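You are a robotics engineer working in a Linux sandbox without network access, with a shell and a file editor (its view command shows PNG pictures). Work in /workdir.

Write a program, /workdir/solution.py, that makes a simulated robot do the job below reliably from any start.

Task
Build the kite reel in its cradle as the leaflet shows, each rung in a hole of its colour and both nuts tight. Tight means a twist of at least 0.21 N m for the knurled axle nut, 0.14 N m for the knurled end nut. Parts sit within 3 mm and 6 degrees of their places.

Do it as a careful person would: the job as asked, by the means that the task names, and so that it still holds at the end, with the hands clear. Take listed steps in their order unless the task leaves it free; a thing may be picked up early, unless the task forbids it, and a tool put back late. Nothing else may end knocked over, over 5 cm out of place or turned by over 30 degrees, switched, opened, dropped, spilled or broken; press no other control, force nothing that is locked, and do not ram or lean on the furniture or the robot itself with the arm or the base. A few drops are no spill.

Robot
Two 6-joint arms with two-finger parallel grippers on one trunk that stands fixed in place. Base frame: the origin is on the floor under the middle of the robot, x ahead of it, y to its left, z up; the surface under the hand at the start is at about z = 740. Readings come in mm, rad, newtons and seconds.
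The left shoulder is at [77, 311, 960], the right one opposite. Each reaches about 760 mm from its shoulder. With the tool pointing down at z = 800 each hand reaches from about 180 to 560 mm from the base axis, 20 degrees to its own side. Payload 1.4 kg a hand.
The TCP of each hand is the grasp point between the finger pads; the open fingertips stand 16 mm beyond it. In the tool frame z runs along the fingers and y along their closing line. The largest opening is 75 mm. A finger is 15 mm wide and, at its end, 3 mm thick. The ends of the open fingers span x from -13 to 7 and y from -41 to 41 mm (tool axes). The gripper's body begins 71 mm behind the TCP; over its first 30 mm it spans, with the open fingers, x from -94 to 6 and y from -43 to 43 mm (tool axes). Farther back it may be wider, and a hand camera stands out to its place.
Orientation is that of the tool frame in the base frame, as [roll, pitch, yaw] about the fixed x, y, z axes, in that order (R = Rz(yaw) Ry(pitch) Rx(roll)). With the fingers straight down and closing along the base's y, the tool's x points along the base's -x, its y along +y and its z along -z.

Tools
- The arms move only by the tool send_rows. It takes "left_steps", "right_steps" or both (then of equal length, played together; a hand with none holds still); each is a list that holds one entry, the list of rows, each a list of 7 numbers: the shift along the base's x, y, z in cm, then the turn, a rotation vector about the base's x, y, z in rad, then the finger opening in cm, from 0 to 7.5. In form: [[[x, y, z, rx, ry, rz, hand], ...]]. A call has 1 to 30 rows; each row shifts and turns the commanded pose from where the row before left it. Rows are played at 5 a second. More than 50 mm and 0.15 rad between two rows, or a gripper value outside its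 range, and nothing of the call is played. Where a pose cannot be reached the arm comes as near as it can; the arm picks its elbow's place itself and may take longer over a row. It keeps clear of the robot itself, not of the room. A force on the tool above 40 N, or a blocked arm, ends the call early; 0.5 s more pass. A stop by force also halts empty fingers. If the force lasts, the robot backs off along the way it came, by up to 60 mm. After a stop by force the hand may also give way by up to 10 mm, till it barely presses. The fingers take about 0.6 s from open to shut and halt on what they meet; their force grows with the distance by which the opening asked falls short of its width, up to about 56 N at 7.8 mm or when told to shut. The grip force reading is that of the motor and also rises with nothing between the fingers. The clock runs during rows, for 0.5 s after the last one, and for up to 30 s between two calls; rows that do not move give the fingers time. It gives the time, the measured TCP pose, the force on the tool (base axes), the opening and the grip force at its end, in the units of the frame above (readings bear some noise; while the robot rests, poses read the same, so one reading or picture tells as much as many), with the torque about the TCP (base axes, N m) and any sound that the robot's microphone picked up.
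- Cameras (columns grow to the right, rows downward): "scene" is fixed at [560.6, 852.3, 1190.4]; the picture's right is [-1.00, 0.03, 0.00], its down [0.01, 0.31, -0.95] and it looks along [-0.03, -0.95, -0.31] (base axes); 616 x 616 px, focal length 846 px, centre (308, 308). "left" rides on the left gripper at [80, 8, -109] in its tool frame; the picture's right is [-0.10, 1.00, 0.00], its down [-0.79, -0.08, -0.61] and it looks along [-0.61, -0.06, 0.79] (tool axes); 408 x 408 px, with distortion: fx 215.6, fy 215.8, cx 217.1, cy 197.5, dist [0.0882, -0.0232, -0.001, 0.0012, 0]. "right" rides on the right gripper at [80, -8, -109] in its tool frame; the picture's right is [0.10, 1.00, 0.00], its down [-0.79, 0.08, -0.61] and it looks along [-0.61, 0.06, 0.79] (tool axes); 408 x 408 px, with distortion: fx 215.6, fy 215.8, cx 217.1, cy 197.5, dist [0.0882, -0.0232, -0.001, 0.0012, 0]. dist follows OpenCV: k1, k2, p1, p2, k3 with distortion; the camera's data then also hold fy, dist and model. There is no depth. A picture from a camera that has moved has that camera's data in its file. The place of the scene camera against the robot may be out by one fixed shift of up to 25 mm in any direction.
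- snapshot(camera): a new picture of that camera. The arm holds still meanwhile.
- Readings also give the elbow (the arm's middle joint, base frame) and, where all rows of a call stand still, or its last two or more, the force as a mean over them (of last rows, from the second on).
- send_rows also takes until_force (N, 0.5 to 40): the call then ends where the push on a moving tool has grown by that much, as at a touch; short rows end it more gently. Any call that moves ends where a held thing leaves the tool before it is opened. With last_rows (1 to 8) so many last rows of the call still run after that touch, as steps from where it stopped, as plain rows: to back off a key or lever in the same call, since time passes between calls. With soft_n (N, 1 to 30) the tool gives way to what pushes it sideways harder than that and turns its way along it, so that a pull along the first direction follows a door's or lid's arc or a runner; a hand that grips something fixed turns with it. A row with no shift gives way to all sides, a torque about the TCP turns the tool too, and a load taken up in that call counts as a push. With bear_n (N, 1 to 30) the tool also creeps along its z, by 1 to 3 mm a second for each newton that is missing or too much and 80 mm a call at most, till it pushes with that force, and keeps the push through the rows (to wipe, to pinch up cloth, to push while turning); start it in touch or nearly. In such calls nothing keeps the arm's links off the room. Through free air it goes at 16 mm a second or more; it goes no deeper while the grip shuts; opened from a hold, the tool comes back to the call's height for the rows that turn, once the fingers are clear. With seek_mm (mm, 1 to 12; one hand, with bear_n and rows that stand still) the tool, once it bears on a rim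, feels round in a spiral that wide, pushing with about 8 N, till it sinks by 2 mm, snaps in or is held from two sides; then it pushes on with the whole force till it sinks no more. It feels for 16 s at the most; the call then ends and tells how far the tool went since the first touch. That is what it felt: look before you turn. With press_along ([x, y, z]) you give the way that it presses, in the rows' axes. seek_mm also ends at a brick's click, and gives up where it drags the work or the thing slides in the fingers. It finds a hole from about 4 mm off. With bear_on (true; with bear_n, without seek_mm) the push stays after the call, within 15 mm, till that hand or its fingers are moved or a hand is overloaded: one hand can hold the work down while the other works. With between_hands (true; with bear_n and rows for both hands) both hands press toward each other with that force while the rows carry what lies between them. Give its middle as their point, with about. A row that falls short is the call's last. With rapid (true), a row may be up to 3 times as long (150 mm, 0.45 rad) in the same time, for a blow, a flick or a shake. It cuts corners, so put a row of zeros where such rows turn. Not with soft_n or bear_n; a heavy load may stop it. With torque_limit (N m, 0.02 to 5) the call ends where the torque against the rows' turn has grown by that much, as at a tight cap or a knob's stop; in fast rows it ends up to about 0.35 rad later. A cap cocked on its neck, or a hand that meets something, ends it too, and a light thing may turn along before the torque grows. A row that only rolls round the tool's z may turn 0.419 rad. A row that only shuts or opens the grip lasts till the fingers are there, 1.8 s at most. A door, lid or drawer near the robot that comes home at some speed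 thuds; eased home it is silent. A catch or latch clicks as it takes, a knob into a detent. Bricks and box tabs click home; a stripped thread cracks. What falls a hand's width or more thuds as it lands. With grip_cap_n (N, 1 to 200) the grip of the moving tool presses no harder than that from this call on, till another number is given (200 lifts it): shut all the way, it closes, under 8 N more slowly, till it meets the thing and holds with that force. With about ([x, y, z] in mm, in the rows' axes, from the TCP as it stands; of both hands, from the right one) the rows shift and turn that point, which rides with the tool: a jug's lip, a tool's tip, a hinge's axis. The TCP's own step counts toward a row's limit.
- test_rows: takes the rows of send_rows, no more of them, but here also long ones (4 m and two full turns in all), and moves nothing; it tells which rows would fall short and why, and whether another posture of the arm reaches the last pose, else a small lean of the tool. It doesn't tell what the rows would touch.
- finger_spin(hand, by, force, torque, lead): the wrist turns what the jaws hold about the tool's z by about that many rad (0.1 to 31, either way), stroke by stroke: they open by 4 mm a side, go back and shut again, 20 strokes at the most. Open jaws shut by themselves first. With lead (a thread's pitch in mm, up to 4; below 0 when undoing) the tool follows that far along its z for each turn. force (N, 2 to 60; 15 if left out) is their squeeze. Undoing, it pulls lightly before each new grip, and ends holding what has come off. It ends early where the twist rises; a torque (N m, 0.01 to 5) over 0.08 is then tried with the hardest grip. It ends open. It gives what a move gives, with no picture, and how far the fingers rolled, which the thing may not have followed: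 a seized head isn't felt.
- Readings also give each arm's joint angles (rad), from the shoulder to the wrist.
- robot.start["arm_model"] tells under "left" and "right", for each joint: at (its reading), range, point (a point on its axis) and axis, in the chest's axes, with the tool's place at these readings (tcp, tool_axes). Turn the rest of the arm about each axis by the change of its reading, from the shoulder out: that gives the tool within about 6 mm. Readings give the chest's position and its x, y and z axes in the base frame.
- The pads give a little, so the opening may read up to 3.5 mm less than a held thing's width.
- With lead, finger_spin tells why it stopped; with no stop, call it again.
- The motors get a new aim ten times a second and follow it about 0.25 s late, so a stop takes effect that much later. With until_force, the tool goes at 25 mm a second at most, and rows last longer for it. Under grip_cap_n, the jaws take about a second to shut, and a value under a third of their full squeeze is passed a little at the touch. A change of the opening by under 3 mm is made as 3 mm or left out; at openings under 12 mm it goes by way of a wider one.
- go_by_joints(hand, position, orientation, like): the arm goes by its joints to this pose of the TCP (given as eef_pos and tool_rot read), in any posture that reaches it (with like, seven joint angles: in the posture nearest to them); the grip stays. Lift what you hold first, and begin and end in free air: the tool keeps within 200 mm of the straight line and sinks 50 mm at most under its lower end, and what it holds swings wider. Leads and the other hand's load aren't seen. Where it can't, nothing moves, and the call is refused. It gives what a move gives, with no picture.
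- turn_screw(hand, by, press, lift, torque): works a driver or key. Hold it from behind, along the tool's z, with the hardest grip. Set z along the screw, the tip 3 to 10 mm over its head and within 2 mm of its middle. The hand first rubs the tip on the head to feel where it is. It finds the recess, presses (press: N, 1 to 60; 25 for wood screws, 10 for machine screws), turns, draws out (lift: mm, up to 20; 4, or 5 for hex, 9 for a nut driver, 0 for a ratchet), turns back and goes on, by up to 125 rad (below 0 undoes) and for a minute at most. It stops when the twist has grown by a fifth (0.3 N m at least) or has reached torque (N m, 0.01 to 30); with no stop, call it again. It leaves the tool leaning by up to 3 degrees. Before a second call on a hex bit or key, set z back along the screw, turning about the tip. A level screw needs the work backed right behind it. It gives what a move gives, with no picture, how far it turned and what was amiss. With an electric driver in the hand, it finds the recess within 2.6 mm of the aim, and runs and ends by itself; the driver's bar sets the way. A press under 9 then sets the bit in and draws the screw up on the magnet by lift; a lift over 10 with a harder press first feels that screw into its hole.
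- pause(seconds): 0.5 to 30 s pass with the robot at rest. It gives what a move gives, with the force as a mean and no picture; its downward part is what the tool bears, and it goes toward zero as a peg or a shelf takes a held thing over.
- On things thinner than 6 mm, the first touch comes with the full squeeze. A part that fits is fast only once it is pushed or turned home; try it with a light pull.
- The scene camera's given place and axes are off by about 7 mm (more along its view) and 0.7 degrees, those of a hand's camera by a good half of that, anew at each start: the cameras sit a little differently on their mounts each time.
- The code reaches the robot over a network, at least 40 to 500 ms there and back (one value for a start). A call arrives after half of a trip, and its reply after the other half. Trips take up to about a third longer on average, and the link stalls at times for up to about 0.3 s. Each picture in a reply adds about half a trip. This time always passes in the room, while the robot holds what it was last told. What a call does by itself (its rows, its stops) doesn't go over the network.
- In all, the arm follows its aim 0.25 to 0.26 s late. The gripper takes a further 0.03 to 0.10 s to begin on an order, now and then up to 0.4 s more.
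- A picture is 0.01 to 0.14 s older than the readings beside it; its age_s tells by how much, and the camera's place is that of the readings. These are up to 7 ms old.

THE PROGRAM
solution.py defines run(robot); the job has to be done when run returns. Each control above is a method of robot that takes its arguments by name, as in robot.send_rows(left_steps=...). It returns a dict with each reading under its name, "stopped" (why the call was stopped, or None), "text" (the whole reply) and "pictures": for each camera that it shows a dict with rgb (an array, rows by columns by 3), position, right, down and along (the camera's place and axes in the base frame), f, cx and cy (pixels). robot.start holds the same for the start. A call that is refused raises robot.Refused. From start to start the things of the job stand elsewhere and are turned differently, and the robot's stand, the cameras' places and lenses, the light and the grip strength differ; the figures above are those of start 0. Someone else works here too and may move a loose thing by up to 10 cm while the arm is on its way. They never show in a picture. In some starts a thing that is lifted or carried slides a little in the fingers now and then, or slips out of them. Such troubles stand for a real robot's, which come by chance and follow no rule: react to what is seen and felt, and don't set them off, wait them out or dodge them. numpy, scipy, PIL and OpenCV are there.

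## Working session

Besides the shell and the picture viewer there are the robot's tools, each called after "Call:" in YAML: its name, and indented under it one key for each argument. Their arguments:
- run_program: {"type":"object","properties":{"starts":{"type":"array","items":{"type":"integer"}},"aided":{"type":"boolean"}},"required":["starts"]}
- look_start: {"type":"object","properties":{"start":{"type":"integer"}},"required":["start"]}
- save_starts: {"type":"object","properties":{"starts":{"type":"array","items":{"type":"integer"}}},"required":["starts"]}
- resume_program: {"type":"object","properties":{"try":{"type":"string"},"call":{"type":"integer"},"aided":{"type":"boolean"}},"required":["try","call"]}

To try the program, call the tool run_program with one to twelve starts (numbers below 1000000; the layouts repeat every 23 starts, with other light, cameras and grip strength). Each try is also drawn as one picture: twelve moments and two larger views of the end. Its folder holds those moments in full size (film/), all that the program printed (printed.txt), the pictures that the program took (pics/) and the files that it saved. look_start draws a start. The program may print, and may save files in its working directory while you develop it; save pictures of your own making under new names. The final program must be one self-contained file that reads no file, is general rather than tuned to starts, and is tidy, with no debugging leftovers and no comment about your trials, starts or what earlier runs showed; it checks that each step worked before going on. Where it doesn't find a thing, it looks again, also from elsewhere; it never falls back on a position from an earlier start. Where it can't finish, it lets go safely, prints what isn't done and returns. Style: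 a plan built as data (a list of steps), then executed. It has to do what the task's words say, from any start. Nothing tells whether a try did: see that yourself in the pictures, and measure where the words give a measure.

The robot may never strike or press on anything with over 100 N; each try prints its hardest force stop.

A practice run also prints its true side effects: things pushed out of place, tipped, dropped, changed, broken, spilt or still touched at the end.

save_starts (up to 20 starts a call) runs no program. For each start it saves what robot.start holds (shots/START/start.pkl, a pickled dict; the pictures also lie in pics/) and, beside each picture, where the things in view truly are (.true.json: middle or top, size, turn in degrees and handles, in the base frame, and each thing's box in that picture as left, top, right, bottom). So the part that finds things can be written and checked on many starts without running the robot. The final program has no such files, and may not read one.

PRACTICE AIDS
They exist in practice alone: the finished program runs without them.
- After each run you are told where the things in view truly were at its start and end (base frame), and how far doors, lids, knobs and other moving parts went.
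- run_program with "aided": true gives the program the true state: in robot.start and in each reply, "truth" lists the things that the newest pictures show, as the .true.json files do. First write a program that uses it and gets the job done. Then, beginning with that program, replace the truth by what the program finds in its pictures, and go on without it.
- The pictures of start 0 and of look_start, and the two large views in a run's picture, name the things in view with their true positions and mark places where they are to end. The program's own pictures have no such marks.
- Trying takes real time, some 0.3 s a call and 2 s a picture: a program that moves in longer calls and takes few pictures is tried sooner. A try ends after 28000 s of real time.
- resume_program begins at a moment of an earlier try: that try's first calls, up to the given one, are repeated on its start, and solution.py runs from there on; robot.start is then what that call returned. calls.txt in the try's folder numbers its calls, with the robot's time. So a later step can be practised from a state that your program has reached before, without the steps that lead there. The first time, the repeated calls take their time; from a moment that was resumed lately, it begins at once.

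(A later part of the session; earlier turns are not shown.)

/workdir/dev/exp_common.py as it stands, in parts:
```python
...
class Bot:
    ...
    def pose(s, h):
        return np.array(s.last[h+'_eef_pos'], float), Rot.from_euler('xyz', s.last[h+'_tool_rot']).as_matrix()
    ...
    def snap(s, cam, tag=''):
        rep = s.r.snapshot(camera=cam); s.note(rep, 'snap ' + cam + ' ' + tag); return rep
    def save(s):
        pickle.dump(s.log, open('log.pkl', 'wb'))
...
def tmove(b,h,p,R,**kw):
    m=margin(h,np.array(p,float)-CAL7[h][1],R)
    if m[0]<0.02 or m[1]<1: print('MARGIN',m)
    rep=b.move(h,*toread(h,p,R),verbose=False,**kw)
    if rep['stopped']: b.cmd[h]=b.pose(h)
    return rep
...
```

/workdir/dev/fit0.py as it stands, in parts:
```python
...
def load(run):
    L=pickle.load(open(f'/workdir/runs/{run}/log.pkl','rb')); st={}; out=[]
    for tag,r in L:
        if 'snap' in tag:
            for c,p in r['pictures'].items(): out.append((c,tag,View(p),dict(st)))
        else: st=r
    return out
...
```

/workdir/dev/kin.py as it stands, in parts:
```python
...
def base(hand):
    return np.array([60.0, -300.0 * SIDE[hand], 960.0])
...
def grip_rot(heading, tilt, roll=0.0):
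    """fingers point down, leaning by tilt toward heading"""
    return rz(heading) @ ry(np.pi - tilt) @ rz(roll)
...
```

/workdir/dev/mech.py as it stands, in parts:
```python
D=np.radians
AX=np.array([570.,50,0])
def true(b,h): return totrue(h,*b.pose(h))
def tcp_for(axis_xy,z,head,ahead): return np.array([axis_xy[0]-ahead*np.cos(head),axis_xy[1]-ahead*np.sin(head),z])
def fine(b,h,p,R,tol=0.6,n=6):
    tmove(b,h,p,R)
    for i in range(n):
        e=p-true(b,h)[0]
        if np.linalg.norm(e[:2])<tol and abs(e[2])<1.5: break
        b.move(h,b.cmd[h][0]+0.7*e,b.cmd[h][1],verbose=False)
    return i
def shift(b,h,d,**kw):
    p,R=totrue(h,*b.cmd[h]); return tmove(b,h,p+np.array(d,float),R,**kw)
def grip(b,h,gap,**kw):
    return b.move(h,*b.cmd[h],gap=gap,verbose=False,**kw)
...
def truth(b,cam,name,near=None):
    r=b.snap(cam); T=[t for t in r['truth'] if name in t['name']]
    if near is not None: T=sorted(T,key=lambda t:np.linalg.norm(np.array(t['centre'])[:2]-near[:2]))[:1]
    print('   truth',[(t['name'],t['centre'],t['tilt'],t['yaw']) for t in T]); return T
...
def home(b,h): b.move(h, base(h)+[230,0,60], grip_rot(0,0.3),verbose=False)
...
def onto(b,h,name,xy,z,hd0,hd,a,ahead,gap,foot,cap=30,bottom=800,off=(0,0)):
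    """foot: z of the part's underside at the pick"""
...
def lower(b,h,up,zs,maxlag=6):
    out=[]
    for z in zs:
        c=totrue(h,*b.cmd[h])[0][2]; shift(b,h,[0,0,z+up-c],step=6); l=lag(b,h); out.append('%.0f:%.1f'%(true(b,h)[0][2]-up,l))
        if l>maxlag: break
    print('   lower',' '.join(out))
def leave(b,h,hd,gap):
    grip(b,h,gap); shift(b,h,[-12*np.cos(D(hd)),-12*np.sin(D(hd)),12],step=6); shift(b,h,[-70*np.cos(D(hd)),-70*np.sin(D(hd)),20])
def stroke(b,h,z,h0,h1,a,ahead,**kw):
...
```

```bash
cd /workdir && cat > dev/e8.py <<'E'
def run(robot):
    b = Bot(robot); h='right'; b.gap[h]=38
    leave(b,h,70,45); tmove(b,h,[430,-150,950],grip_rot(D(25),D(50))); home(b,h)
    h='left'
    up=onto(b,h,'finger guard',[625,255],765.5,-5,-26,53,7,72,755,cap=20)
    lower(b,h,up,[986,982,978,974,950,920,900,890,886,883,880,877]); truth(b,h,'guard')
    leave(b,h,-26,66); truth(b,h,'guard')
    up=onto(b,h,'rubber sleeve',[758,342],775,3,-26,60,4,50,740,cap=15)
    lower(b,h,up,[986,982,978,974,960,940,920,900,895,890,887,884,881]); truth(b,h,'sleeve')
    leave(b,h,-26,45); truth(b,h,'sleeve'); home(b,h)
    h='right'
    up=onto(b,h,'nylon washer',[477,-215],765.5,12,34,53,7,42,755,cap=15)
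    lower(b,h,up,[986,982,978,974,968,962,959,956,953]); truth(b,h,'nylon')
    leave(b,h,34,40); truth(b,h,'nylon')
    up=onto(b,h,'end nut',[377,-191],758,19,34,53,7,46,740,cap=25)
    lower(b,h,up,[986,982,979,976,973,970,967,964,961,958]); truth(b,h,'end nut'); b.snap('scene')
    b.save()
E
cat dev/kin.py dev/exp_common.py dev/mech.py dev/e8.py > solution.py; tail -1 runs/016_start7/calls.txt
```

```text
718 1008.2 s send_rows
```

Call:
resume_program:
  try: "runs/016_start7"
  call: 718
  aided: true

```text
start 7: the program ran to its end; ended at 1227 s after 178 calls; force stops 0; side effects: cr end is still touched; picture: runs/017_start7/film.png
truly, at the start (base frame, mm): red rung middle [454.0, 353.0, 782.0], turned -102.0 degrees; green rung middle [445.0, 312.0, 782.0], turned -102.0 degrees; red rung middle [427.0, 230.0, 782.0], turned -102.0 degrees; green rung middle [483.0, 261.0, 782.0], turned -102.0 degrees; red rung middle [492.0, 302.0, 782.0], turned -102.0 degrees; green rung middle [436.0, 271.0, 782.0], turned -102.0 degrees; red rung middle [474.0, 220.0, 782.0], turned -102.0 degrees; green rung middle [501.0, 343.0, 782.0], turned -102.0 degrees; top cheek middle [681.0, -154.0, 752.0], turned -98.0 degrees; hub tube middle [712.0, 125.0, 765.0], turned 72.0 degrees; steel washer middle [481.0, -115.0, 757.0], turned -93.0 degrees; finger guard middle [625.0, 255.0, 757.0], turned -91.0 degrees; rubber sleeve middle [758.0, 342.0, 775.0], turned -146.0 degrees; nylon washer middle [477.0, -215.0, 757.0], turned -93.0 degrees; knurled axle nut middle [561.0, -264.0, 747.0], turned -16.0 degrees; knurled end nut middle [377.0, -191.0, 749.0], turned 109.0 degrees
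truly, at the end (base frame, mm): red rung middle [572.0, 102.0, 817.0], turned -118.0 degrees; green rung middle [606.0, 13.0, 818.0], turned -103.0 degrees; red rung middle [623.0, 49.0, 817.0], turned -164.0 degrees; green rung middle [533.0, 15.0, 818.0], turned -111.0 degrees; red rung middle [519.0, 52.0, 818.0], turned -113.0 degrees; green rung middle [609.0, 86.0, 817.0], turned -128.0 degrees; red rung middle [569.0, -2.0, 818.0], turned -102.0 degrees; green rung middle [535.0, 88.0, 818.0], turned -117.0 degrees; top cheek middle [571.0, 51.0, 854.0], turned -92.0 degrees; hub tube middle [570.0, 51.0, 817.0], turned 59.0 degrees; steel washer middle [571.0, 50.0, 867.0], turned -85.0 degrees; finger guard middle [571.0, 50.0, 886.0], turned -111.0 degrees; rubber sleeve middle [572.0, 51.0, 923.0], turned -174.0 degrees; nylon washer middle [571.0, 51.0, 960.0], turned -70.0 degrees; knurled axle nut middle [571.0, 51.0, 876.0], turned -20.0 degrees; knurled end nut middle [572.0, 51.0, 979.0], turned 124.0 degrees
shut [618.5 255.2 765.2] tilt 52.9 F [-0.7, 0.1, -0.5] gap 50.8 19.8 None
   truth [('finger guard', [624.0, 254.0, 784.0], 0, -91.0)]
   aligned [570.0, 50.0, 994.0] 1 err [0. 0.]
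   lower 986:0.0 980:-1.6 977:-0.9 974:0.0 952:1.6 920:-0.0 900:0.2 890:0.0 886:0.1 884:0.6 883:2.9 882:5.1
   truth [('finger guard', [571.0, 50.0, 885.0], 1, -113.0)]
   truth [('finger guard', [571.0, 50.0, 885.0], 0, -113.0)]
shut [753.4 342.1 774.9] tilt 60.2 F [-0.9, -0.5, 0.0] gap 25.8 9.5 None
   truth [('rubber sleeve', [756.0, 341.0, 801.0], 0, -147.0)]
   aligned [570.0, 50.0, 1024.0] 1 err [0. 0.]
   lower 983:-2.8 980:-2.0 977:-1.1 973:-1.0 959:-1.1 940:0.1 919:-1.0 899:-1.4 894:-0.6 889:-0.7 887:-0.1 886:2.3 885:4.4
   truth [('rubber sleeve', [572.0, 50.0, 923.0], 0, -176.0)]
   truth [('rubber sleeve', [571.0, 50.0, 923.0], 0, -175.0)]
shut [ 469.9 -215.8  764.9] tilt 52.8 F [0.4, -0.8, -0.5] gap 21.2 13.0 None
   truth [('nylon washer', [476.0, -215.0, 785.0], 0, -93.0)]
   aligned [570.0, 50.0, 992.0] 0 err [0. 0.]
   lower 984:-1.9 978:-4.0 975:-2.7 973:-1.1 967:-1.0 963:0.7 961:2.3 961:4.6 960:7.3
   truth [('nylon washer', [572.0, 51.0, 961.0], 1, -71.0)]
   truth [('nylon washer', [570.0, 51.0, 960.0], 0, -70.0)]
shut [ 370.7 -193.2  757.6] tilt 52.9 F [0.3, -0.4, 0.2] gap 26.4 23.5 None
   truth [('knurled end nut', [376.0, -191.0, 780.0], 0, 109.0)]
   aligned [570.0, 50.0, 1000.0] 0 err [0. 0.]
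   lower 984:-1.5 979:-3.0 976:-2.6 973:-3.1 972:-1.0 971:1.0 971:4.0 971:6.8
   truth [('knurled end nut', [572.0, 51.0, 979.0], 0, 124.0)]
```

```bash
cd /workdir && cat > dev/e8.py <<'E'
def run(robot):
    b = Bot(robot); h='right'; a=53; ah=7; b.gap[h]=0
    shift(b,h,[0,0,6]); grip(b,h,36); b.cmd[h]=b.pose(h)
    z=988; n=0
    stroke(b,h,(z,z),34,66,a,ah)
    for i in range(50):
        z=max(980,988-0.19*i)
        fine(b,h,tcp_for(AX,z,D(66),ah),grip_rot(D(66),D(a)),n=2); grip(b,h,0,grip_cap_n=27); g=b.last[h+'_finger_gap']; f=b.last[h+'_finger_force'];m0=b.last[h+'_moment']
        r=stroke(b,h,(z-1,z-2),66,2,a,ah); p,R=true(b,h); hd=np.degrees(np.arctan2(R[1,2],R[0,2]))
        if i%8==0 or r[h+'_moment'][2]>0.13:
            s=b.snap('scene'); T=[t for t in s['truth'] if 'end nut' in t['name']]
            print(i,g,f,p.round(1),'hd %.1f'%hd,'Mz',m0[2],r[h+'_moment'],r[h+'_force'],[(t['centre'][2],t['yaw']) for t in T],r['stopped'],[l for l in r['text'].split('\n') if 'sound' in l or 'micro' in l])
        if r[h+'_moment'][2]>0.17: n+=1
        grip(b,h,36); stroke(b,h,(z,z),2,66,a,ah)
        if n>=3: break
    leave(b,h,66,45); home(b,h)
    b.save()
E
cat dev/kin.py dev/exp_common.py dev/mech.py dev/e8.py > solution.py; tail -3 runs/017_start7/calls.txt
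```

```text
894 1225.7 s send_rows
895 1226.0 s snapshot
896 1226.6 s snapshot
```

Call:
resume_program:
  try: "runs/017_start7"
  call: 894
  aided: true

```text
start 7: the program ran to its end; ended at 1653 s after 262 calls; force stops 0; side effects: none; picture: runs/018_start7/film.png
truly, at the start (base frame, mm): red rung middle [454.0, 353.0, 782.0], turned -102.0 degrees; green rung middle [445.0, 312.0, 782.0], turned -102.0 degrees; red rung middle [427.0, 230.0, 782.0], turned -102.0 degrees; green rung middle [483.0, 261.0, 782.0], turned -102.0 degrees; red rung middle [492.0, 302.0, 782.0], turned -102.0 degrees; green rung middle [436.0, 271.0, 782.0], turned -102.0 degrees; red rung middle [474.0, 220.0, 782.0], turned -102.0 degrees; green rung middle [501.0, 343.0, 782.0], turned -102.0 degrees; top cheek middle [681.0, -154.0, 752.0], turned -98.0 degrees; hub tube middle [712.0, 125.0, 765.0], turned 72.0 degrees; steel washer middle [481.0, -115.0, 757.0], turned -93.0 degrees; finger guard middle [625.0, 255.0, 757.0], turned -91.0 degrees; rubber sleeve middle [758.0, 342.0, 775.0], turned -146.0 degrees; nylon washer middle [477.0, -215.0, 757.0], turned -93.0 degrees; knurled axle nut middle [561.0, -264.0, 747.0], turned -16.0 degrees; knurled end nut middle [377.0, -191.0, 749.0], turned 109.0 degrees
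truly, at the end (base frame, mm): red rung middle [572.0, 102.0, 817.0], turned -118.0 degrees; green rung middle [606.0, 12.0, 817.0], turned -103.0 degrees; red rung middle [622.0, 48.0, 817.0], turned -164.0 degrees; green rung middle [533.0, 15.0, 817.0], turned -109.0 degrees; red rung middle [519.0, 52.0, 817.0], turned -114.0 degrees; green rung middle [609.0, 86.0, 817.0], turned -128.0 degrees; red rung middle [569.0, -2.0, 817.0], turned -102.0 degrees; green rung middle [535.0, 88.0, 817.0], turned -117.0 degrees; top cheek middle [570.0, 50.0, 853.0], turned -92.0 degrees; hub tube middle [570.0, 50.0, 817.0], turned 59.0 degrees; steel washer middle [570.0, 50.0, 867.0], turned -86.0 degrees; finger guard middle [570.0, 49.0, 885.0], turned -111.0 degrees; rubber sleeve middle [570.0, 49.0, 923.0], turned -175.0 degrees; nylon washer middle [570.0, 50.0, 960.0], turned -73.0 degrees; knurled axle nut middle [571.0, 50.0, 876.0], turned -20.0 degrees; knurled end nut middle [571.0, 50.0, 973.0], turned 124.0 degrees
0 26.4 25.5 [562.8  49.1 987.2] hd 2.4 Mz -0.01 [-0.02, -0.06, 0.07] [-1.2, -0.7, 0.5] [(979.0, 61.0)] None []
8 26.7 23.6 [561.8  49.4 984.7] hd 2.7 Mz 0.0 [0.04, 0.09, 0.04] [3.4, 1.6, 0.8] [(977.0, -83.0)] None []
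16 27.0 25.2 [562.4  49.7 984.4] hd 2.7 Mz 0.02 [0.07, 0.03, 0.04] [-3.6, -3.8, -0.1] [(976.0, 133.0)] None []
24 27.0 24.9 [562.5  49.2 984.5] hd 2.9 Mz 0.05 [-0.06, 0.02, 0.06] [-2.4, -3.0, -2.0] [(975.0, -11.0)] None []
32 26.7 24.9 [560.3  49.6 981.4] hd 2.8 Mz -0.06 [0.05, -0.12, 0.05] [-3.1, -3.7, -1.7] [(974.0, -155.0)] None []
33 27.0 23.3 [561.6  49.7 983.4] hd 3.0 Mz 0.0 [0.05, 0.0, 0.14] [1.7, 0.4, -1.8] [(973.0, 142.0)] None []
34 27.0 24.7 [559.3  49.3 982.1] hd 3.0 Mz -0.02 [-0.01, -0.03, 0.21] [-3.6, -3.9, -3.5] [(973.0, 124.0)] None []
35 26.4 23.7 [559.4  49.3 981.5] hd 3.3 Mz 0.02 [0.01, -0.06, 0.2] [-3.0, -2.6, -2.6] [(973.0, 124.0)] None []
36 26.4 24.5 [560.3  48.9 981.8] hd 3.3 Mz 0.08 [0.08, 0.0, 0.28] [-4.0, -3.4, -3.1] [(973.0, 124.0)] None []
```

View /workdir/runs/018_start7/film.png

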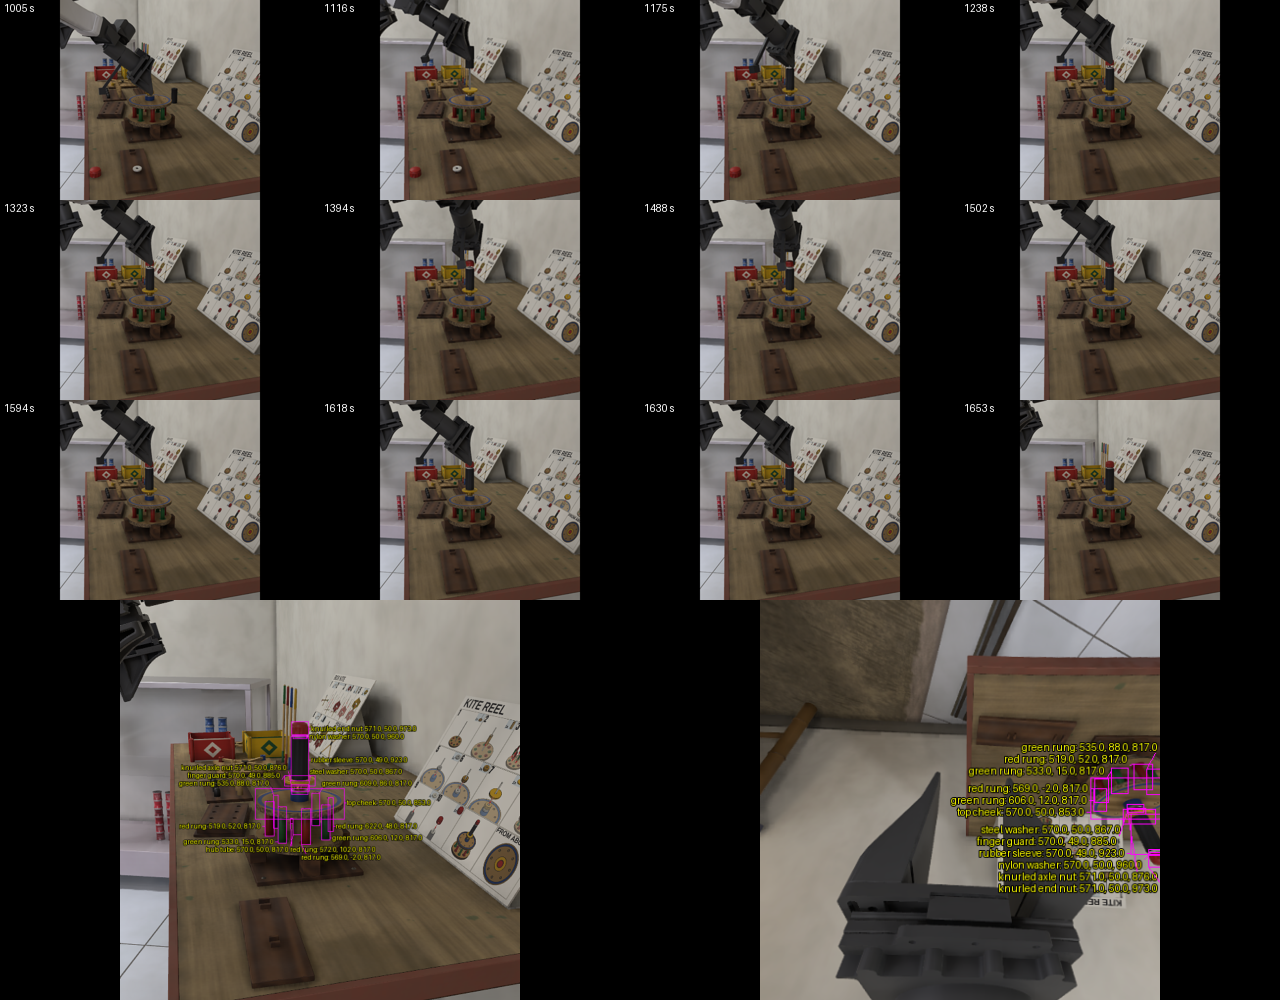

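```bash
cd /workdir && mkdir -p src && cat > src/10_geometry.py <<'E'
# ----------------------------------------------------------------------------
# Frames (4x4, may be stacked) and the arm's kinematics
# ----------------------------------------------------------------------------
X, Y, Z = 0, 1, 2
SIDE = {"left": 1.0, "right": -1.0}
UPPER_ARM, FOREARM, WRIST, ELBOW_BEND = 264.0, 252.3, 73.9, 0.24
TCP_FROM_WRIST = np.array([44.0, 0.0, 166.4])
JOINT_LOW = np.array([-2.5, -1.535, -0.205, -1.535, -1.535, -2.059])
JOINT_HIGH = np.array([2.5, 2.059, 2.814, 1.535, 1.535, 2.059])


def turn(axis, angle):
    angle = np.asarray(angle, float)
    i, j = (axis + 1) % 3, (axis + 2) % 3
    m = np.zeros(angle.shape + (4, 4))
    m[..., axis, axis] = m[..., 3, 3] = 1.0
    m[..., i, i] = m[..., j, j] = np.cos(angle)
    m[..., j, i] = np.sin(angle)
    m[..., i, j] = -m[..., j, i]
    return m


def shift(*xyz):
    """A translation, given as one vector or as x, y, z."""
    v = np.asarray(xyz[0], float) if len(xyz) == 1 else np.stack(np.broadcast_arrays(*xyz), -1)
    m = np.tile(np.eye(4), v.shape[:-1] + (1, 1))
    m[..., :3, 3] = v
    return m


def nudge(six):
    """A small change of pose: three shifts and a rotation vector."""
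    m = shift(six[:3])
    m[:3, :3] = cv2.Rodrigues(np.array(six[3:], float))[0]
    return m


def inverse(pose):
    return np.linalg.inv(pose)


def place(pose):
    return pose[..., :3, 3]


def carry(pose, points):
    return points @ np.swapaxes(pose[..., :3, :3], -1, -2) + pose[..., None, :3, 3]


def rotation_between(a, b):
    return Rotation.from_matrix(b[:3, :3] @ a[:3, :3].T).as_rotvec()


def unit(v):
    return v / np.maximum(norm(v, axis=-1, keepdims=True), 1e-9)


def circle(radius, z=0.0, count=24):
    a = np.arange(count) * 2 * np.pi / count
    return np.stack([radius * np.cos(a), radius * np.sin(a), np.full(count, float(z))], 1)


def leaning(heading, tilt, roll=0.0):
    """Fingers down, then swung by tilt toward heading, the camera underneath."""
    return turn(Z, heading) @ turn(Y, np.pi - np.asarray(tilt)) @ turn(Z, roll)


def links(q):
    """Frames of elbow, forearm end, wrist and tool, from the arm's base."""
    q = np.moveaxis(np.asarray(q, float), -1, 0)
    elbow = turn(Z, q[0]) @ shift(20, 0, 0) @ turn(Y, q[1]) @ shift(0, 0, UPPER_ARM)
    forearm = elbow @ turn(Y, q[2]) @ shift(0, 0, FOREARM)
    wrist = forearm @ turn(Y, q[3] + ELBOW_BEND) @ shift(0, 0, WRIST)
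    return elbow, forearm, wrist, wrist @ turn(X, q[4]) @ turn(Z, q[5]) @ shift(TCP_FROM_WRIST)


def joints(tool):
    """Joint angles for tool poses given from the arm's base, and the reach to spare."""
    w = place(tool @ shift(-TCP_FROM_WRIST))
    swing = np.arctan2(w[..., 1], w[..., 0])
    m = turn(Z, -swing) @ tool
    pitch = np.arctan2(m[..., 0, 2], m[..., 2, 2]) % (2 * np.pi)
    out = np.hypot(w[..., 0], w[..., 1]) - 20 - WRIST * np.sin(pitch)
    up = w[..., 2] - WRIST * np.cos(pitch)
    far = np.hypot(out, up)
    bend = np.arccos(np.clip((far**2 - UPPER_ARM**2 - FOREARM**2) / (2 * UPPER_ARM * FOREARM), -1, 1))
    lean = np.arctan2(out, up) - np.arctan2(FOREARM * np.sin(bend), UPPER_ARM + FOREARM * np.cos(bend))
    q = [swing, lean, bend, pitch - lean - bend - ELBOW_BEND,
         -np.arcsin(np.clip(m[..., 1, 2], -1, 1)), np.arctan2(m[..., 1, 0], m[..., 1, 1])]
    return np.stack(q, -1), UPPER_ARM + FOREARM - far


class ArmModel:
    """How the readings of one arm relate to where its tool and camera truly are."""

    # Joint zeros, base shift, camera mount and the sag of the two wrist joints.
    EXPECTED = np.r_[np.zeros(15), rad(0.3), rad(0.5)]
    SPREAD = np.r_[rad([3, 1, 1, 4, 3, 4]), [25] * 3, [5] * 3, rad([0.4] * 3), rad([0.3, 0.5])]

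    def __init__(self, hand):
        self.read_base = shift(60, 300 * SIDE[hand], 960)
        self.read_mount = np.eye(4)
        self.set(self.EXPECTED)

    def set(self, errors):
        self.errors = errors
        self.base = shift(errors[6:9]) @ self.read_base
        self.mount = self.read_mount @ nudge(errors[9:15])

    def joint_error(self, q):
        pitch = q[..., 1] + q[..., 2] + q[..., 3] + ELBOW_BEND
        error = np.zeros_like(q) + self.errors[:6]
        error[..., 3] += self.errors[15] * np.sin(pitch) * np.cos(q[..., 4])
        error[..., 4] += self.errors[16] * np.cos(pitch) * np.sin(q[..., 4])
        return error

    def true_joints(self, read_tool):
        q = joints(inverse(self.read_base) @ read_tool)[0]
        return q + self.joint_error(q)

    def read_tool(self, q):
        return self.read_base @ links(q - self.joint_error(q - self.errors[:6]))[3]

    def tool(self, q):
        return self.base @ links(q)[3]

    def solve(self, tool, spare=2.0):
        """True joint angles for tool poses, and whether the arm can take them."""
        q, reach = joints(inverse(self.base) @ tool)
        read = q - self.errors[:6]
        inside = (read > JOINT_LOW + 0.05) & (read < JOINT_HIGH - 0.05)
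        return q, inside.all(-1) & (reach > spare)
E
cat > src/00_head.py <<'E'
"""Builds the kite reel in its cradle."""
from dataclasses import dataclass, field

import cv2
import numpy as np
from numpy import radians as rad
from numpy.linalg import norm
from scipy.optimize import least_squares
from scipy.spatial import ConvexHull
from scipy.spatial.transform import Rotation


E
cat > /tmp/a.py <<'E'
exec(open('/workdir/src/00_head.py').read()); exec(open('/workdir/src/10_geometry.py').read())
import pickle
L=pickle.load(open('/workdir/runs/010_start7/log.pkl','rb'))
for tag,r in L[20:200:25]:
    if tag!='move': continue
    for h in SIDE:
        T=shift(r[h+'_eef_pos']); T[:3,:3]=Rotation.from_euler('xyz',r[h+'_tool_rot']).as_matrix()
        m=ArmModel(h); q,sl=joints(inverse(m.read_base)@T)
        print(h,q.round(2),r[h+'_joint angles'],np.abs(m.read_base@links(q)[3]-T).max().round(5), np.abs(m.read_tool(m.true_joints(T))-T).max().round(3))
E
python3 /tmp/a.py | head -6
python3 - <<'E'
from PIL import Image
import glob
ims=[]
for f,box in (('runs/009_start7/pics/030_scene.png',(40,0,340,300)),('runs/009_start7/pics/047_scene.png',(40,100,340,400)),('runs/009_start7/pics/036_right.png',(160,60,408,308))):
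    ims.append(Image.open('/workdir/'+f).crop(box).resize((600,600),Image.LANCZOS).point(lambda v:int(255*(v/255)**0.6)))
M=Image.new('RGB',(1800,600))
for i,m in enumerate(ims): M.paste(m,(600*i,0))
M.save('/tmp/m.png')
E
```

```text
left [-0.16 -0.02  1.8   0.48  0.01 -0.02] [0.164, -0.021, 0.0, 2.039, 0.485, 1.562, 0.016] 0.0 0.003
right [ 0.   -0.26  1.64  1.21  0.    0.  ] [0.002, -0.258, 0.0, 1.885, 1.213, 1.574, 0.0] 0.0 0.002
left [0.01 0.79 0.71 1.12 0.25 0.82] [-0.012, 0.787, 0.0, 0.946, 1.117, 1.321, -0.817] 0.0 0.003
right [ 0.   -0.26  1.65  1.21  0.    0.  ] [0.002, -0.257, 0.0, 1.885, 1.213, 1.574, 0.0] 0.0 0.002
left [ 0.01 -0.25  1.64  1.21  0.    0.01] [-0.005, -0.253, 0.0, 1.883, 1.215, 1.569, -0.009] 0.0 0.002
right [ 0.01 -0.13  1.86  0.35  0.12  0.03] [0.007, -0.133, 0.0, 2.098, 0.346, 1.686, 0.03] 0.0 0.003
```

View /tmp/m.png

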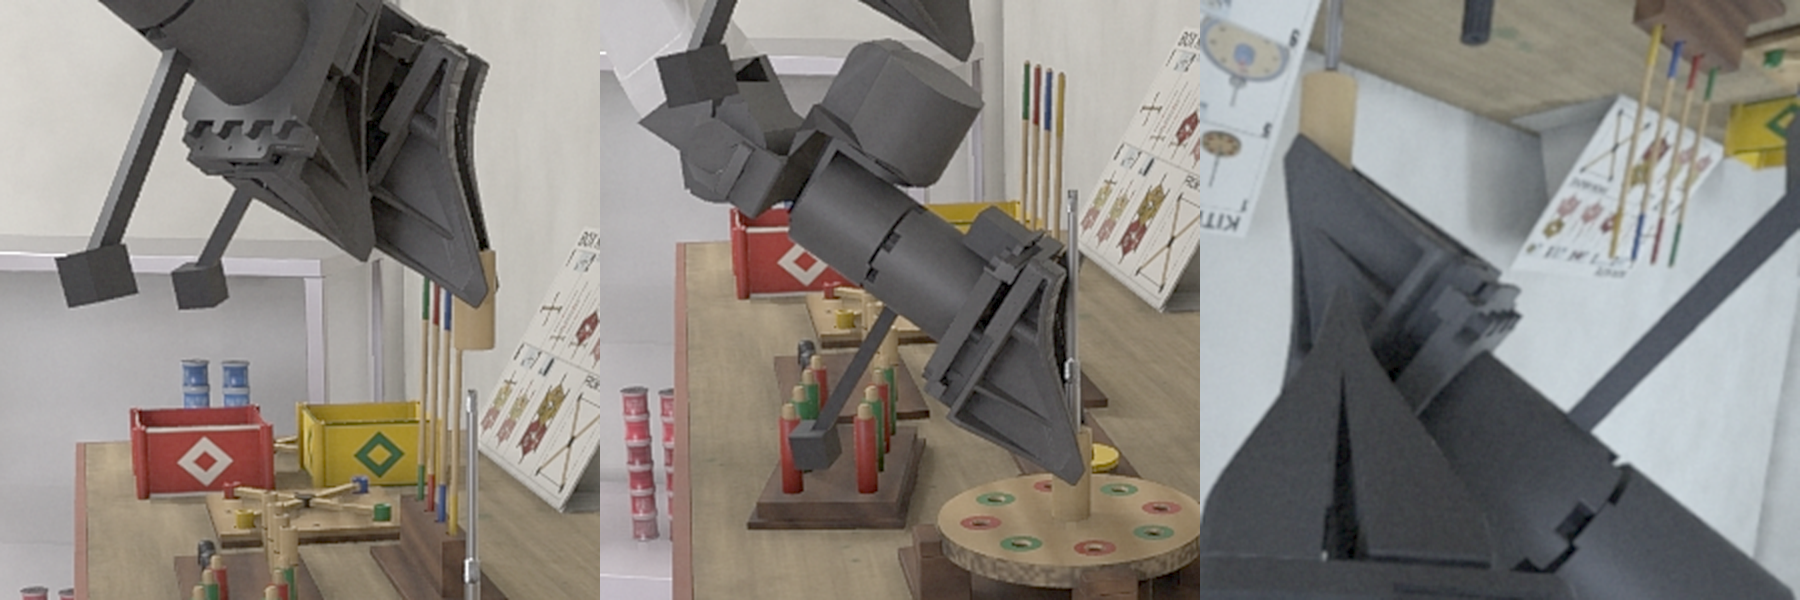

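```bash
cd /workdir && cat > src/20_solids.py <<'E'


# ----------------------------------------------------------------------------
# Shapes of the kit and of the hands
# ----------------------------------------------------------------------------
BENCH = 740.0
DISC_TOP = BENCH + 52.7
AXLE_TOP = BENCH + 234.0
HOLE_CIRCLE = 52.0
HOLES = circle(HOLE_CIRCLE, count=8)
HOLE_COLOURS = ["red", "green"] * 4


class Solid:
    """A convex body, kept as its corners and its faces."""

    def __init__(self, corners, faces=None):
        self.corners = np.asarray(corners, float)
        self.faces = np.unique(ConvexHull(self.corners).equations.round(6), axis=0) if faces is None else faces

    def at(self, pose):
        return Solid(carry(pose, self.corners), self.faces @ inverse(pose))

    def distance(self, points):
        return (points @ self.faces[:, :3].T + self.faces[:, 3]).max(-1)

    def hides(self, points, eye, margin):
        """Which points lie behind this body, grown by margin, as seen from eye."""
        start = self.faces[:, :3] @ eye + self.faces[:, 3] - margin
        rate = (points - eye) @ self.faces[:, :3].T
        share = -start / np.where(np.abs(rate) < 1e-9, 1e-9, rate)
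        enter = np.where(rate < 0, share, 0).max(-1)
        leave = np.where(rate < 0, 1, share).min(-1)
        return enter < np.minimum(leave, 1)


@dataclass
class Drum:
    """A round piece of a thing, about the thing's z; flat where low equals high."""
    radius: float
    low: float
    high: float
    paint: str
    centre: tuple = (0.0, 0.0, 0.0)

    def __post_init__(self):
        ends = [circle(self.radius, z, 12) + self.centre for z in (self.low, self.high)]
        self.solid = Solid(np.vstack(ends)) if self.high > self.low else None

    def outline(self, eye, step):
        """Points along the outline as seen from eye, and the outline's direction there."""
        eye = eye - self.centre
        facing = np.arctan2(eye[1], eye[0])
        half = np.arccos(min(self.radius / norm(eye[:2]), 1.0))
        points, along = [], []
        for z, side in ((self.low, -1), (self.high, 1)):
            first, last = (half, 2 * np.pi - half) if (eye[2] - z) * side > 0 else (-half, half)
            a = facing + spread(first, last, min(step / self.radius, 0.5))
            points.append(np.c_[self.radius * np.cos(a), self.radius * np.sin(a), 0 * a + z])
            along.append(np.c_[-np.sin(a), np.cos(a), 0 * a])
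        for a in (facing - half, facing + half) if self.solid else ():
            z = spread(self.low, self.high, step)
            points.append(np.c_[0 * z + self.radius * np.cos(a), 0 * z + self.radius * np.sin(a), z])
            along.append(np.tile([0.0, 0.0, 1.0], (len(z), 1)))
        return np.vstack(points) + self.centre, np.vstack(along)


def spread(first, last, step):
    count = max(1, int(round((last - first) / step)))
    return first + (np.arange(count) + 0.5) * (last - first) / count


def slab(profile, half_width, middle=0.0):
    """A solid from its (x, z) profile in the tool frame."""
    return Solid([(x, middle + y, z) for x, z in profile for y in (-half_width, half_width)])


FINGER = Solid([(x, y, z) for x, z, thick in ((7.3, 14.8, 3), (-5, 16, 3), (-13, 12, 4), (7.3, -16, 10), (7.3, -46, 21),
                                              (7.3, -71, 25), (-92, -71, 25)) for y in (0, thick)])
PALM = slab([(6, -71), (-94, -71), (-94, -101), (6, -101)], 44)
MOTOR = slab([(-12, -101), (-76, -101), (-76, -200), (-12, -200)], 33)
CAMERA = {hand: slab([(100.5, -123), (88, -105), (70, -118), (83, -136)], 13, 8 * s) for hand, s in SIDE.items()}
CAMERA_ROD = {hand: slab([(86, -112), (86, -128), (-14, -152), (-14, -134)], 8, 6 * s) for hand, s in SIDE.items()}


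def hand_solids(hand, gap):
    """The two fingers, then the rest of the hand, in the tool frame."""
    finger = FINGER.at(shift(0, gap / 2, 0))
    return [finger, finger.at(np.diag([1.0, -1, 1, 1])), PALM, MOTOR, CAMERA[hand], CAMERA_ROD[hand]]


RINGS = [Drum(11.0, 0, 0, colour, hole) for hole, colour in zip(HOLES, HOLE_COLOURS)]
E
cat > src/30_vision.py <<'E'


# ----------------------------------------------------------------------------
# Pictures
# ----------------------------------------------------------------------------
def lookup(image, pixels):
    flat = pixels.reshape(-1, 2).astype(np.float32)
    rows = np.resize(flat, (len(flat) // 1024 + 1, 1024, 2))
    found = cv2.remap(image, rows, None, cv2.INTER_LINEAR, borderMode=cv2.BORDER_REPLICATE)
    return found.reshape((-1,) + image.shape[2:])[:len(flat)].reshape(pixels.shape[:-1] + image.shape[2:])


class View:
    """One picture of a hand's camera."""

    def __init__(self, picture, model, hand, gap):
        self.model, self.hand, self.gap = model, hand, gap
        self.colour = cv2.GaussianBlur(np.asarray(picture["rgb"], np.float32), (0, 0), 0.7)
        self.focal = np.array([picture["f"], picture["fy"]])
        self.middle = np.array([picture["cx"], picture["cy"]])
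        self.lens = np.array(picture["dist"], float)
        self.read_camera = shift(picture["position"])
        axes = np.array([picture["right"], picture["down"], picture["along"]], float).T
        self.read_camera[:3, :3] = Rotation.from_matrix(axes).as_matrix()
        self.paints = {}
        self.locate()

    def locate(self):
        self.q = self.model.true_joints(self.read_camera @ inverse(self.model.read_mount))
        self.tool = self.model.tool(self.q)
        self.camera = self.tool @ self.model.mount

    def project(self, points, camera=None):
        camera = self.camera if camera is None else camera
        local = (points - place(camera)) @ camera[:3, :3]
        flat = local[..., :2] / np.maximum(local[..., 2:], 1e-3)
        k1, k2, p1, p2, k3 = self.lens
        x, y = flat[..., 0], flat[..., 1]
        r2 = np.minimum(x * x + y * y, 2.6)
        gain = 1 + r2 * (k1 + r2 * (k2 + r2 * k3))
        bent = [x * gain + 2 * p1 * x * y + p2 * (r2 + 2 * x * x), y * gain + 2 * p2 * x * y + p1 * (r2 + 2 * y * y)]
        return np.stack(bent, -1) * self.focal + self.middle

    def on_level(self, pixels, z):
        """Where the pixels' rays meet the level z."""
        flat = cv2.undistortPoints(((pixels - self.middle) / self.focal)[:, None], np.eye(3), self.lens)[:, 0]
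        rays = np.c_[flat, np.ones(len(flat))] @ self.camera[:3, :3].T
        return place(self.camera) + rays * (z - self.camera[2, 3]) / np.minimum(rays[:, 2:], -1e-3)

    def inside(self, pixels, border=3):
        return ((pixels > border) & (pixels < np.array(self.colour.shape[1::-1]) - 1 - border)).all(-1)

    def paint(self, name):
        """How much each pixel looks like that paint, from 0 to 1."""
        if name not in self.paints:
            self.paints[name] = likeness(self, name).astype(np.float32)
        return self.paints[name]

    def edge_strength(self, pixels, outward, paint):
        """The contrast across each pixel, and how much it looks like the border of that paint."""
        contrast = norm(lookup(self.colour, pixels + 0.7 * outward) - lookup(self.colour, pixels - 0.7 * outward), axis=-1)
        within, without = (lookup(self.paint(paint), pixels + s * outward) for s in (-1.7, 1.7))
        return contrast, contrast / (contrast + 8) * np.maximum(within - 0.6 * without, 0)


def likeness(view, name):
    r,g,b=np.moveaxis(np.log(view.colour+8),-1,0)
    if name=='red': return np.clip(((r-g)-0.5*np.maximum(g-b,0)-0.12)/0.2,0,1)
    if name=='green': return np.clip((g-r+0.06)/0.15,0,1)
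E
cat > src/35_fit.py <<'E'


# ----------------------------------------------------------------------------
# Fitting the outlines of known things to pictures
# ----------------------------------------------------------------------------
JOINT_PLAY = rad([0.12, 0.04, 0.04, 0.06, 0.15, 0.15])


class Trace:
    """The outline of a thing in one view, as far as it is not hidden."""

    def __init__(self, view, drums, pose, screens=(), step_px=2.5):
        self.view = view
        eye = carry(inverse(pose), place(view.camera)[None])[0]
        hand = [s.at(view.tool) for s in hand_solids(view.hand, view.gap)[:4]]
        points, outward, paints = [], [], []
        for drum in drums:
            middle = np.add(drum.centre, [0, 0, (drum.low + drum.high) / 2])
            local, along = drum.outline(eye, step_px * norm(eye - middle) / view.focal[0])
            world = carry(pose, local)
            pixels = view.project(world)
            across = unit(view.project(carry(pose, local + 0.1 * along)) - pixels) @ [[0, 1], [-1, 0]]
            across *= np.sign((across * (pixels - view.project(carry(pose, middle[None])))).sum(1))[:, None]
            seen = view.inside(pixels)
            for other in drums:
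                if other is not drum and other.solid:
                    seen &= ~other.solid.hides(local, eye, -0.3)
            for solid in [*hand, *screens]:
                seen &= ~solid.hides(world, place(view.camera), 1.0)
            points.append(local[seen])
            outward.append(across[seen])
            paints += [drum.paint] * seen.sum()
        self.points, self.outward, self.paints = np.vstack(points), np.vstack(outward), np.array(paints)
        self.edges, self.weight = np.zeros((len(paints), 2)), np.zeros(len(paints))

    def strength(self, pixels):
        """Contrast and border likeness for pixels shaped (..., points, 2)."""
        contrast, score = np.zeros((2,) + pixels.shape[:-1])
        for paint in set(self.paints):
            mine = self.paints == paint
            contrast[..., mine], score[..., mine] = self.view.edge_strength(pixels[..., mine, :], self.outward[mine], paint)
        return contrast, score * self.view.inside(pixels)

    def best_slide(self, pixels, reach):
        """The shift in the picture that lays the outline best on what is seen."""
        steps = np.arange(-reach, reach + 0.1)
        slides = np.stack(np.meshgrid(steps, steps), -1).reshape(-1, 1, 2)
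        score = self.strength(pixels + slides)[1].sum(-1) * (1 - 0.2 * (slides[:, 0] ** 2).sum(-1) / reach**2)
        return slides[score.argmax()]

    def snap(self, pixels, reach):
        """Finds the edge next to each outline point, to a fraction of a pixel."""
        steps = np.arange(-reach - 1, reach + 1.1, 0.5)
        contrast, score = self.strength(pixels + steps[:, None, None] * self.outward)
        before, here, after = contrast[:-2], contrast[1:-1], contrast[2:]
        score = score[1:-1] * ((here >= before) & (here > after)) / (1 + 0.5 * (steps[1:-1, None] / reach) ** 2)
        best = score.argmax(0), np.arange(len(pixels))
        offset = 0.25 * (before - after)[best] / np.minimum((before - 2 * here + after)[best], -1e-6)
        self.edges = pixels + (steps[1:-1][best[0]] + np.clip(offset, -0.5, 0.5))[:, None] * self.outward
        self.weight = np.clip(4 * score[best] - 0.2, 0, 1)

    def misfit(self, pixels):
        return ((pixels - self.edges) * self.outward).sum(-1)


def ring_blobs(view):
    """Middles of the red and green patches of a picture, with 0 for red and 1 for green."""
    blobs = []
    for kind, paint in enumerate(("red", "green")):
        mask = (view.paint(paint) > 0.5).astype(np.uint8)
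        for contour in cv2.findContours(mask, cv2.RETR_EXTERNAL, cv2.CHAIN_APPROX_NONE)[0]:
            m = cv2.moments(cv2.convexHull(contour))
            if 15 < m["m00"] < 2500:
                blobs.append((m["m10"] / m["m00"], m["m01"] / m["m00"], kind))
    return np.array(blobs).reshape(-1, 3)


def guess_disc(view):
    """The pose of the bottom cheek from its wreath of coloured rings, or None."""
    blobs = ring_blobs(view)
    if len(blobs) < 5:
        return None
    spots = view.on_level(blobs[:, :2], DISC_TOP) @ [1, 1j, 0]
    holes = HOLES @ [1, 1j, 0]
    wrong = 99 * (np.arange(8)[:, None] % 2 != blobs[:, 2])
    best = (3.5, None, None, None)
    for i, j in np.argwhere(np.abs(spots[:, None] - spots) < 125):
        first = int(blobs[i, 2])
        for second in range(first + 1, first + 4):
            scale = (spots[j] - spots[i]) / (holes[second] - holes[first])
            if second % 2 == blobs[j, 2] and 0.8 < abs(scale) < 1.25:
                wreath = spots[i] + scale * (holes - holes[first])
                miss = np.abs(wreath[:, None] - spots) + wrong
                score = np.maximum(1 - miss.min(1) / 12, 0).sum()
                if score > best[0]:
                    best = (score, miss, wreath.mean(), np.angle(scale))
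    _, miss, middle, yaw = best
    if miss is None:
        return None
    rough = shift(middle.real, middle.imag, DISC_TOP) @ turn(Z, yaw)
    hit = miss.min(1) < 10
    seen = blobs[miss.argmin(1)[hit], :2]
    fitted = least_squares(lambda x: np.r_[(view.project(carry(rough @ nudge(x), HOLES[hit])) - seen).ravel(), 5 * x[3:]],
                           np.zeros(6), loss="soft_l1")
    return rough @ nudge(fitted.x)


def measure_disc(view):
    """The pose of the bottom cheek as this one view shows it, or None."""
    pose = guess_disc(view)
    if pose is None:
        return None
    for reach in (3, 2, 1.5):
        trace = Trace(view, RINGS, pose)
        if len(trace.points) < 60:
            return None
        trace.snap(view.project(carry(pose, trace.points)), reach)
        fitted = least_squares(lambda x: trace.weight * trace.misfit(view.project(carry(pose @ nudge(x), trace.points))),
                               np.zeros(6), loss="cauchy", f_scale=0.4, x_scale=[1, 1, 1, 0.01, 0.01, 0.01])
        pose = pose @ nudge(fitted.x)
    good = (trace.weight > 0.5) & (np.abs(fitted.fun) < 0.6)
    return pose if good.mean() > 0.6 else None


def calibrate(model, sightings, disc):
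    """Fits an arm's errors so that all its sightings of the rings agree with the disc's pose."""
    read = np.array([view.read_camera for view, _ in sightings]) @ inverse(model.read_mount)
    count = len(model.SPREAD)

    def misfit(x):
        model.set(model.EXPECTED + x[:count] * model.SPREAD)
        cameras = model.tool(model.true_joints(read) + x[count:].reshape(-1, 6) * JOINT_PLAY) @ model.mount
        rings = [view.project(carry(disc, HOLES), camera) - pixels for (view, pixels), camera in zip(sightings, cameras)]
        return np.r_[np.ravel(rings) / 0.15, x]

    start = np.r_[(model.errors - model.EXPECTED) / model.SPREAD, np.zeros(6 * len(sightings))]
    fitted = least_squares(misfit, start, method="lm")
    return misfit(fitted.x)[:16 * len(sightings)].reshape(-1, 16).std(1) * 0.15
E
cat > dev/off.py <<'E'
import glob,pickle,sys,time
for f in sorted(glob.glob('/workdir/src/[0-4]*.py')): exec(compile(open(f).read(),f,'exec'))
np.set_printoptions(linewidth=200,suppress=True,precision=2)
def read_pose(st,h):
    T=shift(st[h+'_eef_pos']); T[:3,:3]=Rotation.from_euler('xyz',st[h+'_tool_rot']).as_matrix(); return T
def load7(run):
    L=pickle.load(open(f'/workdir/runs/{run}/log.pkl','rb')); info=L[0][1]; M={h:ArmModel(h) for h in SIDE}; V=[]
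    for tag,r in L[1:]:
        if 'snap' not in tag: st=r; continue
        h=tag.split()[1]
        if h=='scene': continue
        v=View(r['pictures'][h],M[h],h,st[h+'_finger_gap']); v.tag=tag; v.read=read_pose(st,h); v.rgb=r['pictures'][h]['rgb']; V.append(v)
    for h in SIDE:
        m=np.array([inverse(v.read)@v.read_camera for v in V if v.hand==h]); T=shift(place(m).mean(0)); T[:3,:3]=Rotation.from_matrix(m[:,:3,:3]).mean().as_matrix()
        M[h].read_mount=T; M[h].set(M[h].errors)
    for v in V: v.locate()
    return info,M,V
def cal7(run,verbose=False):
    info,M,V=load7(run); yaw=np.pi/4 if info['lay']==0 else 0
    disc=shift(info['C'][0],info['C'][1],DISC_TOP)@turn(Z,YAW0 if info['lay']==0 else 0)
    for h in SIDE:
        S=[]
        for v in V:
            if v.hand!=h or not('cal' in v.tag or 'survey' in v.tag): continue
            p=measure_disc(v)
            if p is None:
                if verbose and 'cal' in v.tag: print('  none',h)
                continue
            k=np.round(rotation_between(p,disc)[2]/(np.pi/2)); p=p@turn(Z,k*np.pi/2)
            S.append((v,v.project(carry(p,HOLES))))
        t=time.time(); r=calibrate(M[h],S,disc); e=M[h].errors
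        if verbose: print(run,info['lay'],h,len(S),'dq',np.degrees(e[:6]),'sh',e[6:9].round(1),'cam',e[9:12].round(1),np.degrees(e[12:15]),'sag',np.degrees(e[15:]),'res %.2f'%r.max(),'%.1fs'%(time.time()-t))
    for v in V: v.locate()
    return info,M,V,disc
YAW0=rad(-37)
RUNS=['007_start%d'%s for s in (0,6,11,14,17,33,20)]
E
cat > /tmp/a.py <<'E'
exec(open('/workdir/dev/off.py').read())
for r in RUNS: cal7(r,True)
E
python3 /tmp/a.py
```

```text
007_start0 0 left 8 dq [ 7.06  0.3  -0.14  0.56  0.28 -1.22] sh [-39.3 -56.3  -1.9] cam [-2.6 -1.7 10.9] [-0.78  0.04  0.06] sag [0.53 0.84] res 0.11 0.6s
  none right
  none right
007_start0 0 right 7 dq [ 9.32 -1.31  1.67  4.91  1.08 -2.59] sh [ 67.2 -55.8  -8.4] cam [  1.4  -7.3 -11.6] [-1.74  0.14  0.05] sag [-0.88 -0.29] res 0.65 0.6s
007_start6 6 left 3 dq [-0.79  0.27 -0.16 -4.18 -2.81  0.58] sh [-9.3 -3.7  2.7] cam [-0.5 -1.9 -4.5] [-0.14  0.05  0.05] sag [0.35 0.49] res 0.05 0.1s
  none right
007_start6 6 right 9 dq [ 0.52 -0.71  1.38  4.3   0.27  0.45] sh [21.   0.5 -3. ] cam [-6.8 -7.8  1.8] [-1.38  0.58  0.58] sag [-0.1  -0.48] res 0.67 0.7s
  none left
  none left
007_start11 11 left 7 dq [-0.71  1.5  -0.93  6.75 -2.53 -0.44] sh [21.9  0.7  2.8] cam [ 1.3 -5.5  2.2] [-1.86 -1.11 -0.89] sag [0.05 0.  ] res 0.41 0.4s
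007_start11 11 right 5 dq [ 0.62  0.8  -1.49 -0.88  2.9  -2.9 ] sh [-8.8  7.2 -2.9] cam [-2.8  1.6 -0.9] [-0.19 -0.06 -0.04] sag [0.35 0.68] res 0.08 0.3s
007_start14 14 left 7 dq [ 0.75  1.1  -1.04  2.83  1.56 -2.82] sh [11.   1.6  3.1] cam [-2.7 -3.4 -2.4] [-0.63 -0.33 -0.25] sag [0.54 0.57] res 0.18 0.3s
007_start14 14 right 8 dq [-0.07  0.33 -0.45  1.49  0.67 -0.35] sh [ 5.4  1.7 -3.5] cam [-2.7  0.3 -8.8] [-0.78  0.16  0.17] sag [0.62 0.74] res 0.38 0.4s
007_start17 17 left 3 dq [ 0.86  1.01 -0.87 -0.59 -0.38  3.46] sh [-5.7 -4.   9. ] cam [-4.1 -2.1 -6.7] [-0.15 -0.01  0.1 ] sag [0.66 0.49] res 0.03 0.1s
007_start17 17 right 9 dq [ 0.05  0.62 -0.41 -3.68  0.46 -4.55] sh [-16.8   0.6   7.4] cam [ 0.9  1.3 -0.3] [-0.29  0.1   0.  ] sag [0.48 0.69] res 0.06 0.5s
007_start33 10 left 7 dq [-0.21  0.49 -0.72  0.99 -1.21 -5.52] sh [ 1.6  1.7 -0.1] cam [ 2.8 -1.2  5.8] [-0.12  0.14 -0.  ] sag [0.47 0.78] res 0.11 0.3s
007_start33 10 right 8 dq [-0.32  0.86 -0.86 -1.76 -0.17 -0.52] sh [-11.6   0.4   4. ] cam [-2.  -0.6  9. ] [ 0.16 -0.03  0.  ] sag [0.64 0.52] res 0.10 0.4s
007_start20 20 left 8 dq [-0.18  0.66 -0.74 -1.01 -1.27  1.81] sh [-5.9 -3.4  4.1] cam [ 0.3 -5.8 -1.8] [-0.72  0.1   0.09] sag [0.42 0.63] res 0.11 0.4s
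007_start20 20 right 9 dq [-0.19  0.29 -0.78 -1.57 -1.26  2.15] sh [-7.4 -5.2 -1.6] cam [ 1.6 -1.8 -4.5] [-0.21  0.37  0.29] sag [0.56 0.65] res 0.15 0.5s
```

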